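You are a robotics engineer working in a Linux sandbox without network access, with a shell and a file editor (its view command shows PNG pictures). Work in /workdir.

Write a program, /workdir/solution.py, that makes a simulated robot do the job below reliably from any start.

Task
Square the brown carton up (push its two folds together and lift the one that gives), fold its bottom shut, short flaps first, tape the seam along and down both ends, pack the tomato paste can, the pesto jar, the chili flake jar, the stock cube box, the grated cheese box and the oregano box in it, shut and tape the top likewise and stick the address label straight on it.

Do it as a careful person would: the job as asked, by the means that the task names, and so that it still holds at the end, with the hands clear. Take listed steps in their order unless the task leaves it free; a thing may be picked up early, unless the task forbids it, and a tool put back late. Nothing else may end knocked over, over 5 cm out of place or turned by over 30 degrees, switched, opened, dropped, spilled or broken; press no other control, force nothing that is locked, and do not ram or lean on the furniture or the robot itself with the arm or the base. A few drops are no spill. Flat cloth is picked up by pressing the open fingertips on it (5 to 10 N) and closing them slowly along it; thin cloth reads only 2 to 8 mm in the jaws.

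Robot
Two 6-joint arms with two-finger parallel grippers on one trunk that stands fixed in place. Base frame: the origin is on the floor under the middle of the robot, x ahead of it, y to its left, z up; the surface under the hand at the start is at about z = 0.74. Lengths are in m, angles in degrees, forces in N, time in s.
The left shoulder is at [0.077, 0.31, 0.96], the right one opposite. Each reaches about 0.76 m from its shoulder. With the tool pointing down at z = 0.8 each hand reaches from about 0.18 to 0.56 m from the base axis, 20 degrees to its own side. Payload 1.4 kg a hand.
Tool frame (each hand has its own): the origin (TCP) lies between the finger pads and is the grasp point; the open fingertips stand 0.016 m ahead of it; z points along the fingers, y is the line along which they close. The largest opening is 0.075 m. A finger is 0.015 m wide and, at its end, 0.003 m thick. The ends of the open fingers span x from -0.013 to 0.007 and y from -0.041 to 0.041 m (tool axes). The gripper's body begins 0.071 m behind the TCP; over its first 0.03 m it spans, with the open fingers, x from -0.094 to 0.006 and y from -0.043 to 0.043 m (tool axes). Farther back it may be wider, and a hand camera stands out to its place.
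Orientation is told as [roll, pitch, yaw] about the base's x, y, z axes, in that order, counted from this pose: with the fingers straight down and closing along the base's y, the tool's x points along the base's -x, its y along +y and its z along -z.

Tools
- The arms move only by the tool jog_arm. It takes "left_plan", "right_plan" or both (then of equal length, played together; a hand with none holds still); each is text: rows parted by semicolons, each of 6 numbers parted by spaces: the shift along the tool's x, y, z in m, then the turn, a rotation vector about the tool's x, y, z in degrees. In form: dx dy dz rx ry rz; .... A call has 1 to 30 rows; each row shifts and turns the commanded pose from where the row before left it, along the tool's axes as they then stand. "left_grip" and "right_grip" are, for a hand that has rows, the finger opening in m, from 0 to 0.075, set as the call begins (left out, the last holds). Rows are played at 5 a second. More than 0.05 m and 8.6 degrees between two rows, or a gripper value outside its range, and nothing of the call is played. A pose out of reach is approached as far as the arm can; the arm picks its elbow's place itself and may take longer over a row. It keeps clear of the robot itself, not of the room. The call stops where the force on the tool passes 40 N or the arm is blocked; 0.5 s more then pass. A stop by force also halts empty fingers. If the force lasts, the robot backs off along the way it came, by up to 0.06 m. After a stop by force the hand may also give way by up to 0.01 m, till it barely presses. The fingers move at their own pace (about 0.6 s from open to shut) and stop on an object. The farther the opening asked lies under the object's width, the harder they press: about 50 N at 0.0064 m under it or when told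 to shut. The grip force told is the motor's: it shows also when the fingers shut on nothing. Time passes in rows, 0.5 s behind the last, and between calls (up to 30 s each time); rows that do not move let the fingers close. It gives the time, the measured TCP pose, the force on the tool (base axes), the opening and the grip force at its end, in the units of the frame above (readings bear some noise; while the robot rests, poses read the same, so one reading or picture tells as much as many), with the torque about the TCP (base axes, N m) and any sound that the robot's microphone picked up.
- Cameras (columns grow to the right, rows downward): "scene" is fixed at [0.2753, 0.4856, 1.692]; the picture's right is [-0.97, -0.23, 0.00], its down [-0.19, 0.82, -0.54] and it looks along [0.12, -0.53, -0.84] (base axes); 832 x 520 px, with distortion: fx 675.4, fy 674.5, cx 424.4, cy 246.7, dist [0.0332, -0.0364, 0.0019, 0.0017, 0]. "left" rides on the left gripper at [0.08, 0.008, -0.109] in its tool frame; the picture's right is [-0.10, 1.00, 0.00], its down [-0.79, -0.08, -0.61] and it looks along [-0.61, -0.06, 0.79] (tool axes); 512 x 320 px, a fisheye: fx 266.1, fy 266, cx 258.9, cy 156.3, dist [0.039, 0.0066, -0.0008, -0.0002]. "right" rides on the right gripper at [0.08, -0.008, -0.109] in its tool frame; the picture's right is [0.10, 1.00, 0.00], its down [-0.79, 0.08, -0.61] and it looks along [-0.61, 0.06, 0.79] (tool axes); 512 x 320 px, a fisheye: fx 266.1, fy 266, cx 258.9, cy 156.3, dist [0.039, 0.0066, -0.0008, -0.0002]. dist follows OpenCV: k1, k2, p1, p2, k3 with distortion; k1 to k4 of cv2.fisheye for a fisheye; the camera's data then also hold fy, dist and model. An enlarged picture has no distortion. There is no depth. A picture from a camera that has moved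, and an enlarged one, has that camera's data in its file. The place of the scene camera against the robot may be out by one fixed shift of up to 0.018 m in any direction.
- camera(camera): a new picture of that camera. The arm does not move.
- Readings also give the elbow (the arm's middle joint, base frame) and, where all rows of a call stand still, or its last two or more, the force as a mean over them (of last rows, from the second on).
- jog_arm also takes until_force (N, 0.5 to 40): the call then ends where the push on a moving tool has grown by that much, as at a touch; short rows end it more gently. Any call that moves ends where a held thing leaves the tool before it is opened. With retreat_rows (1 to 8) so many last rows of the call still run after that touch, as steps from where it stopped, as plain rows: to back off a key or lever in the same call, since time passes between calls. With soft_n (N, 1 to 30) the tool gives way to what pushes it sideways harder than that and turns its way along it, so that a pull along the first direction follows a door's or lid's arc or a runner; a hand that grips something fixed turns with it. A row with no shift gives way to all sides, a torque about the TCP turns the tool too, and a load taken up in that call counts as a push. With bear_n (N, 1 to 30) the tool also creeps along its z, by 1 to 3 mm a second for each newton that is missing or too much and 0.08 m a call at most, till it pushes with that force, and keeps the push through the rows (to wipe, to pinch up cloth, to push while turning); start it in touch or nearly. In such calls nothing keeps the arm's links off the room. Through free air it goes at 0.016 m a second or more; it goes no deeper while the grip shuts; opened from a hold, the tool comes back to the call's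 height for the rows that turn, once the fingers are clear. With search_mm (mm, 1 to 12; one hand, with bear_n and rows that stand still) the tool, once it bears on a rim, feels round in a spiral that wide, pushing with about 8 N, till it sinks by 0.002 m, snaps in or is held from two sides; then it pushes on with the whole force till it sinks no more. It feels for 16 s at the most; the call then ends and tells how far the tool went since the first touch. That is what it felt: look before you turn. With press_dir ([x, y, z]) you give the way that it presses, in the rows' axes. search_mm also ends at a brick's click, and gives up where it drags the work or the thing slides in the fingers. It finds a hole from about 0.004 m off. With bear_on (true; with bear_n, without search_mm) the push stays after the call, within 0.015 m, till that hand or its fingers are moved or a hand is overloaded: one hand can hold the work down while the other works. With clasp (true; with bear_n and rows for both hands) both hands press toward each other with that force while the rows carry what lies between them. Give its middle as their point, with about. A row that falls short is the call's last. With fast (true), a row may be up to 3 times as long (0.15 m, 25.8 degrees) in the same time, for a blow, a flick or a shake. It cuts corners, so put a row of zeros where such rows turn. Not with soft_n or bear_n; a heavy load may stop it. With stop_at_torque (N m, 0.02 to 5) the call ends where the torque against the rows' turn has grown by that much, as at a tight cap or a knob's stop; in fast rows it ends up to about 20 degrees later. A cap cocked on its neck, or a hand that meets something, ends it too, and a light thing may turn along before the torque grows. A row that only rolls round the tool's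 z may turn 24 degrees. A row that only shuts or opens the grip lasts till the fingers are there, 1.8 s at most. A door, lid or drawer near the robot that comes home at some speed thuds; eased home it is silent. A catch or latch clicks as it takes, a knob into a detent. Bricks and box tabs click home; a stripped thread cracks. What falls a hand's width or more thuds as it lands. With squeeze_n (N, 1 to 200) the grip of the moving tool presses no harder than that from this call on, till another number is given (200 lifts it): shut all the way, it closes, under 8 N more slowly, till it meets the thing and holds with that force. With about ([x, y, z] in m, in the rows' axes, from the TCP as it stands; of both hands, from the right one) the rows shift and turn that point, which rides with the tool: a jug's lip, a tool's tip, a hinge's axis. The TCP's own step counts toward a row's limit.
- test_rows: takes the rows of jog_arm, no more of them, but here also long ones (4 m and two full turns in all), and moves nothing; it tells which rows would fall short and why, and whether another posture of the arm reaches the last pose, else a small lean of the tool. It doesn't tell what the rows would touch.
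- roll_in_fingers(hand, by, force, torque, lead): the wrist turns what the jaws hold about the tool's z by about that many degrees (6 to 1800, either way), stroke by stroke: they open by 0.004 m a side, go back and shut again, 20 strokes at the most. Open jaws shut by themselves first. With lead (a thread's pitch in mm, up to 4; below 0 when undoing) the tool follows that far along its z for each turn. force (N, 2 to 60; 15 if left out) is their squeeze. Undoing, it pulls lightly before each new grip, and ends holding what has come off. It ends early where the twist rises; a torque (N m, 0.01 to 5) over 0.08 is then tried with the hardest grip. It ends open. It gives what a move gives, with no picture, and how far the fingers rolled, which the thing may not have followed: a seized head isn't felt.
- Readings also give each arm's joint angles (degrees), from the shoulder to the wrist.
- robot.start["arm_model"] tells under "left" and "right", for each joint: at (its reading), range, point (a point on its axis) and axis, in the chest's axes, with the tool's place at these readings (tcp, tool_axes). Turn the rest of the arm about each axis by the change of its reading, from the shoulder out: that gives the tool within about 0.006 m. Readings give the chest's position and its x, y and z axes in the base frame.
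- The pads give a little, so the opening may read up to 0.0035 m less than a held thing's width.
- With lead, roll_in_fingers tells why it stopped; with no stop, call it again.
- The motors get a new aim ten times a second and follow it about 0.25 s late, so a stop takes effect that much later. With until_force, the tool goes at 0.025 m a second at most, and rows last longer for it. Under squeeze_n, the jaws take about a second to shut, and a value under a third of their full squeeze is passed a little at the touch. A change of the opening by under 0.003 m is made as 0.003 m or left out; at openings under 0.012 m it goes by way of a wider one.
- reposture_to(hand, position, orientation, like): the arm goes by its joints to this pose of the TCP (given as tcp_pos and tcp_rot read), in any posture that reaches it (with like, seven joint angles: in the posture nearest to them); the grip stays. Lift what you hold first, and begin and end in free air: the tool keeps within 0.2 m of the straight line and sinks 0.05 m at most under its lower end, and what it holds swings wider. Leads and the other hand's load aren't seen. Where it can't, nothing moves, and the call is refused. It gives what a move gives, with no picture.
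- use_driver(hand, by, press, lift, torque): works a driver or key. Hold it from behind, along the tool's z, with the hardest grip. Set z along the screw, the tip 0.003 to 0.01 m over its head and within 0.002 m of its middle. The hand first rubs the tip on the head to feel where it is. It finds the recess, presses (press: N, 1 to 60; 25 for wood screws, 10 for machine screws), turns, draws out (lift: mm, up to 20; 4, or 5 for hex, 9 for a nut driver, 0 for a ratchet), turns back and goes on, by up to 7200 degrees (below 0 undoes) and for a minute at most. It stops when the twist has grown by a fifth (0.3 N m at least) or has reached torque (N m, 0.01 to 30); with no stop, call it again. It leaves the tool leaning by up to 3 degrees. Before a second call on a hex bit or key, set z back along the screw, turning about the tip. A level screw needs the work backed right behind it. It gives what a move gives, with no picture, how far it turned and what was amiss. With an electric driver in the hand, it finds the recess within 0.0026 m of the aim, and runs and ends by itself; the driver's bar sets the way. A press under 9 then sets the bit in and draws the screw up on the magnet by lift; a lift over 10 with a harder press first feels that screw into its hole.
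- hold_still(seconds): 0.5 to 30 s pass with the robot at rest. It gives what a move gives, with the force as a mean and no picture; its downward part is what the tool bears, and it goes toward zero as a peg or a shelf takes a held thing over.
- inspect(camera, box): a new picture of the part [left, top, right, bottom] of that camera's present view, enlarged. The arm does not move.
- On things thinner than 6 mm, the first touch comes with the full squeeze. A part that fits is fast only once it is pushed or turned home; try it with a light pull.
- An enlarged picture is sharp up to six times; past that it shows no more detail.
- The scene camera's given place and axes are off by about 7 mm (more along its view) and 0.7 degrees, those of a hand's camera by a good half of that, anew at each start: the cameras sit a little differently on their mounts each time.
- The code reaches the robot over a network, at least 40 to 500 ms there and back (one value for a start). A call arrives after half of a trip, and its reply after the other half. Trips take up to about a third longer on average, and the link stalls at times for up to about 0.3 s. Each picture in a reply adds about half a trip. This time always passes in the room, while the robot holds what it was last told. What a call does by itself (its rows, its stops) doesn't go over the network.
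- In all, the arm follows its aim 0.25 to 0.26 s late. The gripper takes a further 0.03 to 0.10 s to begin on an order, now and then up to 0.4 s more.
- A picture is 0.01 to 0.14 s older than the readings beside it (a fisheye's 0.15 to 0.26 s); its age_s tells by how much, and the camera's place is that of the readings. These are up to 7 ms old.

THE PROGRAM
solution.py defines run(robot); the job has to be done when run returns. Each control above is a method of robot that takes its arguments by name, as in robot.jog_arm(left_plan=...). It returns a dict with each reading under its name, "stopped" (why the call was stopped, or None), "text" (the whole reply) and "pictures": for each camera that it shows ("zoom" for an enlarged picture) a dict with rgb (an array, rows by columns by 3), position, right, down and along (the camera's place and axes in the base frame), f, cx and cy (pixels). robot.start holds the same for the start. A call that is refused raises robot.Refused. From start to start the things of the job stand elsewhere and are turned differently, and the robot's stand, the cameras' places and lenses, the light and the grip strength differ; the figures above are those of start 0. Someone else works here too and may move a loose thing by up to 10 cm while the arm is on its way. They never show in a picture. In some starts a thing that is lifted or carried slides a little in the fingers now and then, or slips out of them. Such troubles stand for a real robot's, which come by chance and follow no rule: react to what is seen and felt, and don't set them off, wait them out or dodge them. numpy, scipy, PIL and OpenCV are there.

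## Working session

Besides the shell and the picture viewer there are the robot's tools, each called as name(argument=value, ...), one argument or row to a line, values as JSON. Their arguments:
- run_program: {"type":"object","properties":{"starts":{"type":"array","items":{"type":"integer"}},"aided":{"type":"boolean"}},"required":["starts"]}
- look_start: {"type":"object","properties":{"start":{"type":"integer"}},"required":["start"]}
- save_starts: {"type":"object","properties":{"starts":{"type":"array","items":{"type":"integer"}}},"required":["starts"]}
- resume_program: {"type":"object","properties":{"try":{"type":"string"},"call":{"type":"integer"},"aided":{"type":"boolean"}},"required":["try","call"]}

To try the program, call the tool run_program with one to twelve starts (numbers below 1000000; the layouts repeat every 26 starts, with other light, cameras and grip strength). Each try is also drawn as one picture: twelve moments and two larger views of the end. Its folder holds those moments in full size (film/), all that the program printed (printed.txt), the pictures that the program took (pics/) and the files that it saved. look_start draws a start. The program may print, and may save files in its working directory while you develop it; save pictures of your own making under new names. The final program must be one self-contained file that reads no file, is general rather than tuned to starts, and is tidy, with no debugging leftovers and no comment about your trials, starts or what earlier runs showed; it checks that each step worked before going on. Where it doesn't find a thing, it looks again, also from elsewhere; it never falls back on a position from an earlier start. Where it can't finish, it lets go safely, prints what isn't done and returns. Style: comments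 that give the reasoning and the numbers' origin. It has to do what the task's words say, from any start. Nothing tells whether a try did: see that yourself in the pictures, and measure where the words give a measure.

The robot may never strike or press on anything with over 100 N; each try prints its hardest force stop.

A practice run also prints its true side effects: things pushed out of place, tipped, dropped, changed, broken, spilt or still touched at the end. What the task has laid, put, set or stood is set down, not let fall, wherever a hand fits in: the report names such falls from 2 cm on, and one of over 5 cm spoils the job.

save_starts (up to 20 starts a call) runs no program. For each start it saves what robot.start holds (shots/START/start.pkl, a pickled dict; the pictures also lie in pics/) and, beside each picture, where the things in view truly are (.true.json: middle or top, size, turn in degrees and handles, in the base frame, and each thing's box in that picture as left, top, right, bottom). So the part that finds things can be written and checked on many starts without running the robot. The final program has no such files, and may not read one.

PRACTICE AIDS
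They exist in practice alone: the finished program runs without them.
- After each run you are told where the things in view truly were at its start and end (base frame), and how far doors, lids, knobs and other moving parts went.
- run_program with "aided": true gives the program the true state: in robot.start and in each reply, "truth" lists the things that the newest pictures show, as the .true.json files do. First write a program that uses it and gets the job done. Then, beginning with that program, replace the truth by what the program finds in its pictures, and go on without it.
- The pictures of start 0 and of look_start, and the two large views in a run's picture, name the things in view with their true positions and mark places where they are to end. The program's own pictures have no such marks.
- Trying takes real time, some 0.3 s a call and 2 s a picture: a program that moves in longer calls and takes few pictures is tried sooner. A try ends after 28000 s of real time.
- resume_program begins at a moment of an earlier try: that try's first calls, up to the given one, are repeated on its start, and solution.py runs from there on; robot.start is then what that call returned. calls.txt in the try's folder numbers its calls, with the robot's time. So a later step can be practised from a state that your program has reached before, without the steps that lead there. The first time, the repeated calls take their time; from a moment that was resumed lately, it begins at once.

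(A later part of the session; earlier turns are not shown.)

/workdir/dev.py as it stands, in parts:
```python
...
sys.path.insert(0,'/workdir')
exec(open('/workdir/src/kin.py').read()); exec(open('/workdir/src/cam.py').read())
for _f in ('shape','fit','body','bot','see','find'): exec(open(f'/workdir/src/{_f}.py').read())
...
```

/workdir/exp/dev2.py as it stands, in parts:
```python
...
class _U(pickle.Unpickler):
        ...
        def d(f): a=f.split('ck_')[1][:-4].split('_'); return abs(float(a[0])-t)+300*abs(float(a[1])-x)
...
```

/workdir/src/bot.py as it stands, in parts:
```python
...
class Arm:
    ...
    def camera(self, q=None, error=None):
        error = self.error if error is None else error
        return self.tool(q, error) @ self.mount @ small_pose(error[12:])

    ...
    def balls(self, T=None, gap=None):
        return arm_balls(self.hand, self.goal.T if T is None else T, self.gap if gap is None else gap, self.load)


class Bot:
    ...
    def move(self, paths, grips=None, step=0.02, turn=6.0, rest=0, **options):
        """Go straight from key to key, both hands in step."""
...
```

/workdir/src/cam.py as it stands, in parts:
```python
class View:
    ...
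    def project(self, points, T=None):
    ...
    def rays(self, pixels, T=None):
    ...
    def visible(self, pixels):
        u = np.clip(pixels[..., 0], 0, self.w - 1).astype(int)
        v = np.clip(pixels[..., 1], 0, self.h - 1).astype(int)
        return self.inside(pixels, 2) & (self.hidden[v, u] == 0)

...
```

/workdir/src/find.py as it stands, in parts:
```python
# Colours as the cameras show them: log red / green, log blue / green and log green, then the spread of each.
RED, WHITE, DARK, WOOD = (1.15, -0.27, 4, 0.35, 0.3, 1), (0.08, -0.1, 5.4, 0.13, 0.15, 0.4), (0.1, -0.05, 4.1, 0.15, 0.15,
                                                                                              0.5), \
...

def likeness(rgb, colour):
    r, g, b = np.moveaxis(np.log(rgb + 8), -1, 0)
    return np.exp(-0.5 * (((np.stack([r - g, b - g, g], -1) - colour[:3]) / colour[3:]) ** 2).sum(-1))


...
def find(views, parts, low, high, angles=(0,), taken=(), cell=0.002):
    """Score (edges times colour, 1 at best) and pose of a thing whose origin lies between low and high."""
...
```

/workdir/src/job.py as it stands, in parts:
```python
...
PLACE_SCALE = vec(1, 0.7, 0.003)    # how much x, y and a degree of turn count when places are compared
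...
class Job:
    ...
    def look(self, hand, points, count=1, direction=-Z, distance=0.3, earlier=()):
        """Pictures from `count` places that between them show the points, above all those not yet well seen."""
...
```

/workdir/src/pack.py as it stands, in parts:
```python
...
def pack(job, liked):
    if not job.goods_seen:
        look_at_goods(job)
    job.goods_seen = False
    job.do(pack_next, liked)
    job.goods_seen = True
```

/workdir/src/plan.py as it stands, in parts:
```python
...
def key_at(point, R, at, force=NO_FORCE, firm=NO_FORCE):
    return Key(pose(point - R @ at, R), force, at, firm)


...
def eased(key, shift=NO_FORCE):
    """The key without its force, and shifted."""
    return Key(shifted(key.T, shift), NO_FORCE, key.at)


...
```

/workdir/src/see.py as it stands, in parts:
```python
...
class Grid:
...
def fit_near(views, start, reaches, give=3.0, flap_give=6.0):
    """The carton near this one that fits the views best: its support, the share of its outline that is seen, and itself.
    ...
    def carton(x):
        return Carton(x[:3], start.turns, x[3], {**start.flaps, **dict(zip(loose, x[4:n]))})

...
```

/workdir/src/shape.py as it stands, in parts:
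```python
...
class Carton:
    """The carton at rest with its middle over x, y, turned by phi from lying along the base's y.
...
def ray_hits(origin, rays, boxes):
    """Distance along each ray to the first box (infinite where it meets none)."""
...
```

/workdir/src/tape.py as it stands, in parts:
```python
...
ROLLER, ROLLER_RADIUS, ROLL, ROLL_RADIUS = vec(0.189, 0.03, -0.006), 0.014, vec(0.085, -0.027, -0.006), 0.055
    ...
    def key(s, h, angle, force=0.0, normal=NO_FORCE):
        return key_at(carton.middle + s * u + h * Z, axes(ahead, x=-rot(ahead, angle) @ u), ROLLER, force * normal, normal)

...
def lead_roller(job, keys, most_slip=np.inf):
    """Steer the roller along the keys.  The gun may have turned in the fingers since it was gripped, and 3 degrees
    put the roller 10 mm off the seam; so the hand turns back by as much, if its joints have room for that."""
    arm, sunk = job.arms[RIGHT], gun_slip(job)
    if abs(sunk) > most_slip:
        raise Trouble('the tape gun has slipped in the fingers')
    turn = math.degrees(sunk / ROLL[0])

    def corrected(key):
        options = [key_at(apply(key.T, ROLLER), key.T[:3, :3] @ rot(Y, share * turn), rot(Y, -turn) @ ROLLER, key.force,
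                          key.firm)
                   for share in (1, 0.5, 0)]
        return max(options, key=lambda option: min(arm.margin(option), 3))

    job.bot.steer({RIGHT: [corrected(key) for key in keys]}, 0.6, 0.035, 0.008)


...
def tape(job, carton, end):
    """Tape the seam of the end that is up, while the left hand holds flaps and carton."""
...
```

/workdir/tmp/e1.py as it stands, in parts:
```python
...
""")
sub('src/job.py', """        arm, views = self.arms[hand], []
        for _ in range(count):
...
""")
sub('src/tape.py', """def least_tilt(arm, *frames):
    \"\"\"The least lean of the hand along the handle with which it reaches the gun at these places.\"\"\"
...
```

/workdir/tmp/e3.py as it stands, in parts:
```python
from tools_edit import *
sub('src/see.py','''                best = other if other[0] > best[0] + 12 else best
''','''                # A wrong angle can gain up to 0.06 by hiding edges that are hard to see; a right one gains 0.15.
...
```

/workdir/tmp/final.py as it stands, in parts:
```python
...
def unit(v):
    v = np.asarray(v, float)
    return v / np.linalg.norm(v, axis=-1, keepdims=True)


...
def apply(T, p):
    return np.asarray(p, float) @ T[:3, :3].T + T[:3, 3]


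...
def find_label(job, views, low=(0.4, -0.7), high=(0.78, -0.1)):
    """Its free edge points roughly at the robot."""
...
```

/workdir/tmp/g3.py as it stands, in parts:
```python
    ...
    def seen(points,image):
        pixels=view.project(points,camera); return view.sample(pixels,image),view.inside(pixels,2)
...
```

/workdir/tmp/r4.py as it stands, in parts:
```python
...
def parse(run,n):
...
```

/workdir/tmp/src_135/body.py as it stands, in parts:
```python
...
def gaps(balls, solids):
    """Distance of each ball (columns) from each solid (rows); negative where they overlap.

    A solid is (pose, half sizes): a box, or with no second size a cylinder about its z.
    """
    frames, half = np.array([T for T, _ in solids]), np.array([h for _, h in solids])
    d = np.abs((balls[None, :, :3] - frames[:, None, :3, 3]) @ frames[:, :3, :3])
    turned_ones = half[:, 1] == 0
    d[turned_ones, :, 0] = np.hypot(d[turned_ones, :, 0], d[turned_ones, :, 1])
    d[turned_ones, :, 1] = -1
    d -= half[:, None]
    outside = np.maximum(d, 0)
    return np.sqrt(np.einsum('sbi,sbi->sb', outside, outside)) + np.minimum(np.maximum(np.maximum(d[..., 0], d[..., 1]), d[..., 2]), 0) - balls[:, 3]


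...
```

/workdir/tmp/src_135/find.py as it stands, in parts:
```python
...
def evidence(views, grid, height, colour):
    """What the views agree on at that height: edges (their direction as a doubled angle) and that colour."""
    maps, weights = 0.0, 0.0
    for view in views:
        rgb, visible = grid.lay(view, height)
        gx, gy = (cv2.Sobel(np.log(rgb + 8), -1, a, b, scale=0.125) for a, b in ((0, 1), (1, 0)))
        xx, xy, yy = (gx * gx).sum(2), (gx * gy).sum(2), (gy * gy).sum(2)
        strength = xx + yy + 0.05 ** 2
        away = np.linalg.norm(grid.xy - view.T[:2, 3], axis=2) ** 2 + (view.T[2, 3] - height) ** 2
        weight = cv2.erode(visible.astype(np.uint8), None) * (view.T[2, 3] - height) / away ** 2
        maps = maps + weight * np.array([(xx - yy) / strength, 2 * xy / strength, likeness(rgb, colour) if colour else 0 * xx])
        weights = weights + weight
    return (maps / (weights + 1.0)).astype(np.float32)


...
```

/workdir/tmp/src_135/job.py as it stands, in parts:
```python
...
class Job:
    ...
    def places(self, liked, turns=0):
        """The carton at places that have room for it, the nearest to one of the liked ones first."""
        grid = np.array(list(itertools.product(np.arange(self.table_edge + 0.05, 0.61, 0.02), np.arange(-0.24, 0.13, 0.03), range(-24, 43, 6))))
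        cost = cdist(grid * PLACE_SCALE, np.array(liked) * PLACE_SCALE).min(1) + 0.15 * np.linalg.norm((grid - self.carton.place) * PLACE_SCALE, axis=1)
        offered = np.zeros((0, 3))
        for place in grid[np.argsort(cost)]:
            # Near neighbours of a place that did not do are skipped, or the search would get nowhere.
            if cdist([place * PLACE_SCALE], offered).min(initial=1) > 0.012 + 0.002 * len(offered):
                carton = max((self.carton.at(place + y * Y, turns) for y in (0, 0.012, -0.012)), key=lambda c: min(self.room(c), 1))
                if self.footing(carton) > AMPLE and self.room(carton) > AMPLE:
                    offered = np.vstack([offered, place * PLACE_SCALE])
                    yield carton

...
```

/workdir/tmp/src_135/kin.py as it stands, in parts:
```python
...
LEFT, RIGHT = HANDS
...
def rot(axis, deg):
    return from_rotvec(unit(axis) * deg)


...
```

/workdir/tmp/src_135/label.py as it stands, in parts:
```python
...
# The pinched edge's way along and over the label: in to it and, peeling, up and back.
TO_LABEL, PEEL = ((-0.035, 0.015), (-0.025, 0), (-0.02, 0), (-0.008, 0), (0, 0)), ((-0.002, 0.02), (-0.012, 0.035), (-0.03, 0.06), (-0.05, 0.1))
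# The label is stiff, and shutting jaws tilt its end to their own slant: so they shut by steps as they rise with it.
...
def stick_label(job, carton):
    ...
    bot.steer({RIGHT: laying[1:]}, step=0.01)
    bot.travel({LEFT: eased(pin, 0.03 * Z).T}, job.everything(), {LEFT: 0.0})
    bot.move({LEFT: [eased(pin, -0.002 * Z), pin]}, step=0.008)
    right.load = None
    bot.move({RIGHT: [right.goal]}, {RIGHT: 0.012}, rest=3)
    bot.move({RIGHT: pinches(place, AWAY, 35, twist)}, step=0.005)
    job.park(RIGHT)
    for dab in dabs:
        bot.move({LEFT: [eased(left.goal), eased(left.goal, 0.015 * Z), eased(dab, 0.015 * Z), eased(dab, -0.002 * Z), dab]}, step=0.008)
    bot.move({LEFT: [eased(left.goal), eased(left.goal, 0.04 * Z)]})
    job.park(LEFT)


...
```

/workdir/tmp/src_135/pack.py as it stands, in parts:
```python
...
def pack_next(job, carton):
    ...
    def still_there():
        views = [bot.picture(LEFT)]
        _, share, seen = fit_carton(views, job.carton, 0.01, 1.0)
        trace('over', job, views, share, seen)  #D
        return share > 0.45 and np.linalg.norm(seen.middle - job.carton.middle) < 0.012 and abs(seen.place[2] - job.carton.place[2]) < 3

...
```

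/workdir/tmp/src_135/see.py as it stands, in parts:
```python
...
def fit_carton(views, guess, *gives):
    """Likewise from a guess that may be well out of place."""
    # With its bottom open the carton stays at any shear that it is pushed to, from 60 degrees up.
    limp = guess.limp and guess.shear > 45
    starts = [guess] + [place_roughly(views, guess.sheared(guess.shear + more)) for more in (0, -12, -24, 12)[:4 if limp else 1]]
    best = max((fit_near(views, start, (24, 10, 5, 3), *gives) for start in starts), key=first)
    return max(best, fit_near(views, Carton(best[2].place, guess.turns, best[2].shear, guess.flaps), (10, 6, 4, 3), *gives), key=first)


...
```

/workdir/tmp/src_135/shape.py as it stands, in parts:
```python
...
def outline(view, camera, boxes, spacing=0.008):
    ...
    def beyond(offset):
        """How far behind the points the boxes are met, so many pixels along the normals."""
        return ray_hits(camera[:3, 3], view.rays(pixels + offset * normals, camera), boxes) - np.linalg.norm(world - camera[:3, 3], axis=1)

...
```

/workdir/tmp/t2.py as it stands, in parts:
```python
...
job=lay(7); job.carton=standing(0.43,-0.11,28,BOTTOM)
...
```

```bash
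cd /workdir && python3 - <<'E'
import re
def rx(f,pat,new):
    s=open(f).read(); p=r'\s+'.join(map(re.escape,pat.split()))
    m=re.findall(p,s); assert len(m)==1,(f,pat,len(m)); open(f,'w').write(re.sub(p,lambda _:new,s))
rx('src/cam.py',"""sight = points.reshape(-1, 3) - self.T[:3, 3] return self.visible(self.project(points)) & (ray_hits(self.T[:3, 3], sight, self.screens) > 1).reshape(points.shape[:-1])""",
"""unscreened = ray_hits(self.T[:3, 3], points.reshape(-1, 3) - self.T[:3, 3], self.screens) > 1
        return self.visible(self.project(points)) & unscreened.reshape(points.shape[:-1])""")
s=open('src/find.py').read(); a=s.index('RED, WHITE'); b=s.index('\n\n\ndef likeness')
s=s[:a]+"""RED, WHITE = (1.15, -0.27, 4, 0.35, 0.3, 1), (0.08, -0.1, 5.4, 0.13, 0.15, 0.4)
DARK, WOOD = (0.1, -0.05, 4.1, 0.15, 0.15, 0.5), (0.27, -0.47, 5.05, 0.1, 0.18, 0.5)
YELLOW, GREEN = (0.15, -1.2, 5.4, 0.15, 0.55, 0.4), (-0.34, -0.55, 4.7, 0.2, 0.25, 0.6)
ORANGE, BLUE = (0.46, -1.15, 5.05, 0.16, 0.4, 0.4), (-0.1, 0.45, 4.3, 0.2, 0.3, 0.9)
OLIVE, RUST = (-0.15, -0.75, 4.7, 0.15, 0.3, 0.4), (0.82, -0.95, 4.45, 0.15, 0.3, 0.4)
AMBER, METAL = (0.52, -1.35, 4.9, 0.15, 0.4, 0.5), (0.18, -0.2, 5.2, 0.2, 0.25, 0.6)
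CLOTH = (-0.6, 0.15, 4.8, 0.25, 0.2, 0.8)"""+s[b:]; open('src/find.py','w').write(s)
rx('src/find.py',"""maps = maps + weight * np.array([(xx - yy) / strength, 2 * xy / strength, likeness(rgb, colour) if colour else 0 * xx])""",
"""alike = likeness(rgb, colour) if colour else 0 * xx
        maps = maps + weight * np.array([(xx - yy) / strength, 2 * xy / strength, alike])""")
rx('src/job.py',"""try: self.bot.move({hand: [eased(arm.goal, back * unit(Z - 1.2 * arm.goal.T[:3, 2]))]}, grip, step=0.01, rest=2)""",
"""key = eased(arm.goal, back * unit(Z - 1.2 * arm.goal.T[:3, 2]))
                try:
                    self.bot.move({hand: [key]}, grip, step=0.01, rest=2)""")
rx('src/job.py',"""cost = cdist(grid * PLACE_SCALE, np.array(liked) * PLACE_SCALE).min(1) + 0.15 * np.linalg.norm((grid - self.carton.place) * PLACE_SCALE, axis=1)""",
"""cost = cdist(grid * PLACE_SCALE, np.array(liked) * PLACE_SCALE).min(1)
        cost += 0.15 * np.linalg.norm((grid - self.carton.place) * PLACE_SCALE, axis=1)""")
rx('src/label.py',"""TO_LABEL, PEEL = ((-0.035, 0.015), (-0.025, 0), (-0.02, 0), (-0.008, 0), (0, 0)), ((-0.002, 0.02), (-0.012, 0.035), (-0.03, 0.06), (-0.05, 0.1))""",
"""TO_LABEL = ((-0.035, 0.015), (-0.025, 0), (-0.02, 0), (-0.008, 0), (0, 0))
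PEEL = ((-0.002, 0.02), (-0.012, 0.035), (-0.03, 0.06), (-0.05, 0.1))""")
rx('src/label.py',"""bot.move({LEFT: [eased(left.goal), eased(left.goal, 0.015 * Z), eased(dab, 0.015 * Z), eased(dab, -0.002 * Z), dab]}, step=0.008)""",
"""hop = [eased(left.goal), eased(left.goal, 0.015 * Z), eased(dab, 0.015 * Z), eased(dab, -0.002 * Z), dab]
        bot.move({LEFT: hop}, step=0.008)""")
rx('src/label.py',"""try: find_label(job, job.look(RIGHT, points, 2, distance=0.26), points[:, :2].mean(0) - 0.13, points[:, :2].mean(0) + 0.13)""",
"""middle = points[:, :2].mean(0)
        try:
            find_label(job, job.look(RIGHT, points, 2, distance=0.26), middle - 0.13, middle + 0.13)""")
rx('src/see.py',"""return max(best, fit_near(views, Carton(best[2].place, guess.turns, best[2].shear, guess.flaps), (10, 6, 4, 3), *gives), key=first)""",
"""afresh = Carton(best[2].place, guess.turns, best[2].shear, guess.flaps)
    return max(best, fit_near(views, afresh, (10, 6, 4, 3), *gives), key=first)""")
rx('src/shape.py',"""return ray_hits(camera[:3, 3], view.rays(pixels + offset * normals, camera), boxes) - np.linalg.norm(world - camera[:3, 3], axis=1)""",
"""hits = ray_hits(camera[:3, 3], view.rays(pixels + offset * normals, camera), boxes)
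        return hits - np.linalg.norm(world - camera[:3, 3], axis=1)""")
rx('src/tape.py',"""options = [key_at(apply(key.T, ROLLER), key.T[:3, :3] @ rot(Y, share * turn), rot(Y, -turn) @ ROLLER, key.force, key.firm) for share in (1, 0.5, 0)]""",
"""options = [key_at(apply(key.T, ROLLER), key.T[:3, :3] @ rot(Y, share * turn), roller, key.force, key.firm)
                   for share in (1, 0.5, 0)]""")
rx('src/tape.py',"""turn = math.degrees(sunk / ROLL[0]) def corrected""","""turn = math.degrees(sunk / ROLL[0])
    roller = rot(Y, -turn) @ ROLLER

    def corrected""")
E
grep -n -B1 -A2 "d\[..., 2\]), 0)" src/body.py; grep -n -B2 -A2 "abs(seen.place\[2\]$" src/pack.py; grep -n -B1 -A3 "L-BFGS-B" src/plan.py
```

```text
65-    return np.sqrt(np.einsum('sbi,sbi->sb', outside, outside)) + np.minimum(np.maximum(np.maximum(d[..., 0], d[..., 1]),
66:                                                                                       d[..., 2]), 0) - balls[:, 3]
67-
68-
217-        _, share, seen = fit_carton(views, job.carton, 0.01, 1.0)
218-        trace('over', job, views, share, seen)  #D
219:        return share > 0.45 and np.linalg.norm(seen.middle - job.carton.middle) < 0.012 and abs(seen.place[2]
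220-                                                                                                - job.carton.place[2]) < 3
221-
102-    return limits * minimize(lambda u: math.log(cost(u * limits) + 0.01 * (1 + u @ u)), np.zeros(len(limits)),
103:                             method='L-BFGS-B',
104-                             bounds=[(-1, 1)] * len(limits),
105-                             options={'maxiter': 6, 'maxls': 4, 'ftol': 0.003, 'eps': 0.02}).x
106-
```

```bash
cd /workdir && python3 - <<'E'
import re
def rx(f,pat,new):
    s=open(f).read(); p=r'\s+'.join(map(re.escape,pat.split()))
    m=re.findall(p,s); assert len(m)==1,(f,pat,len(m)); open(f,'w').write(re.sub(p,lambda _:new,s))
rx('src/body.py',"""return np.sqrt(np.einsum('sbi,sbi->sb', outside, outside)) + np.minimum(np.maximum(np.maximum(d[..., 0], d[..., 1]), d[..., 2]), 0) - balls[:, 3]""",
"""inside = np.minimum(np.maximum(np.maximum(d[..., 0], d[..., 1]), d[..., 2]), 0)
    return np.sqrt(np.einsum('sbi,sbi->sb', outside, outside)) + inside - balls[:, 3]""")
rx('src/pack.py',"""return share > 0.45 and np.linalg.norm(seen.middle - job.carton.middle) < 0.012 and abs(seen.place[2] - job.carton.place[2]) < 3""",
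"""shift, turn = np.linalg.norm(seen.middle - job.carton.middle), abs(seen.place[2] - job.carton.place[2])
        return share > 0.45 and shift < 0.012 and turn < 3""")
rx('src/plan.py',"""method='L-BFGS-B', bounds=[(-1, 1)] * len(limits),""","""method='L-BFGS-B', bounds=[(-1, 1)] * len(limits),""")
E
export PYTHONPATH=$PYTHONPATH:/workdir; ./final.sh && ./mk.sh exp/dev2.py exp/t2.py && ./par2.sh tmp/q4.py 2 20 2>&1 | tail; cp -r src tmp/src_136
```

```text
unused top: ['run']
twice: []
unused methods/attrs: []
undefined: []
unused in banded ['total']
unused in add ['total', 'total']
3176 lines; longest 125 ; over 140: 0 over 130: 0 over 120: 45
blank-line faults: []
2 op0.7 ti0.7 fo0.5 S0.7 fo0.8 ta1.0 ti1.7 ti0.7 fo1.0 S0.8 cl0.8 S1.0 ta1.0 st0.9 53s
20 op0.0 S0.8 op0.8 ti0.8 fo0.4 S0.8 fo0.8 ta1.0 ti1.8 ti0.7 fo1.1 S0.8 cl0.8 S1.0 ta1.0 st0.9 50s
```

```bash
cd /workdir && cp tmp/final.py solution.py && cp tmp/final.py tmp/final_136.py && python3 -c "
import ast;ast.parse(open('solution.py').read())" && grep -c "trace\|open(" solution.py; grep -n "trace\|open(" solution.py | head; md5sum solution.py
```

```text
1
917:        def is_open(q):
5f3e673a3fcb80c5d16fa0772ffdcf11  solution.py
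```

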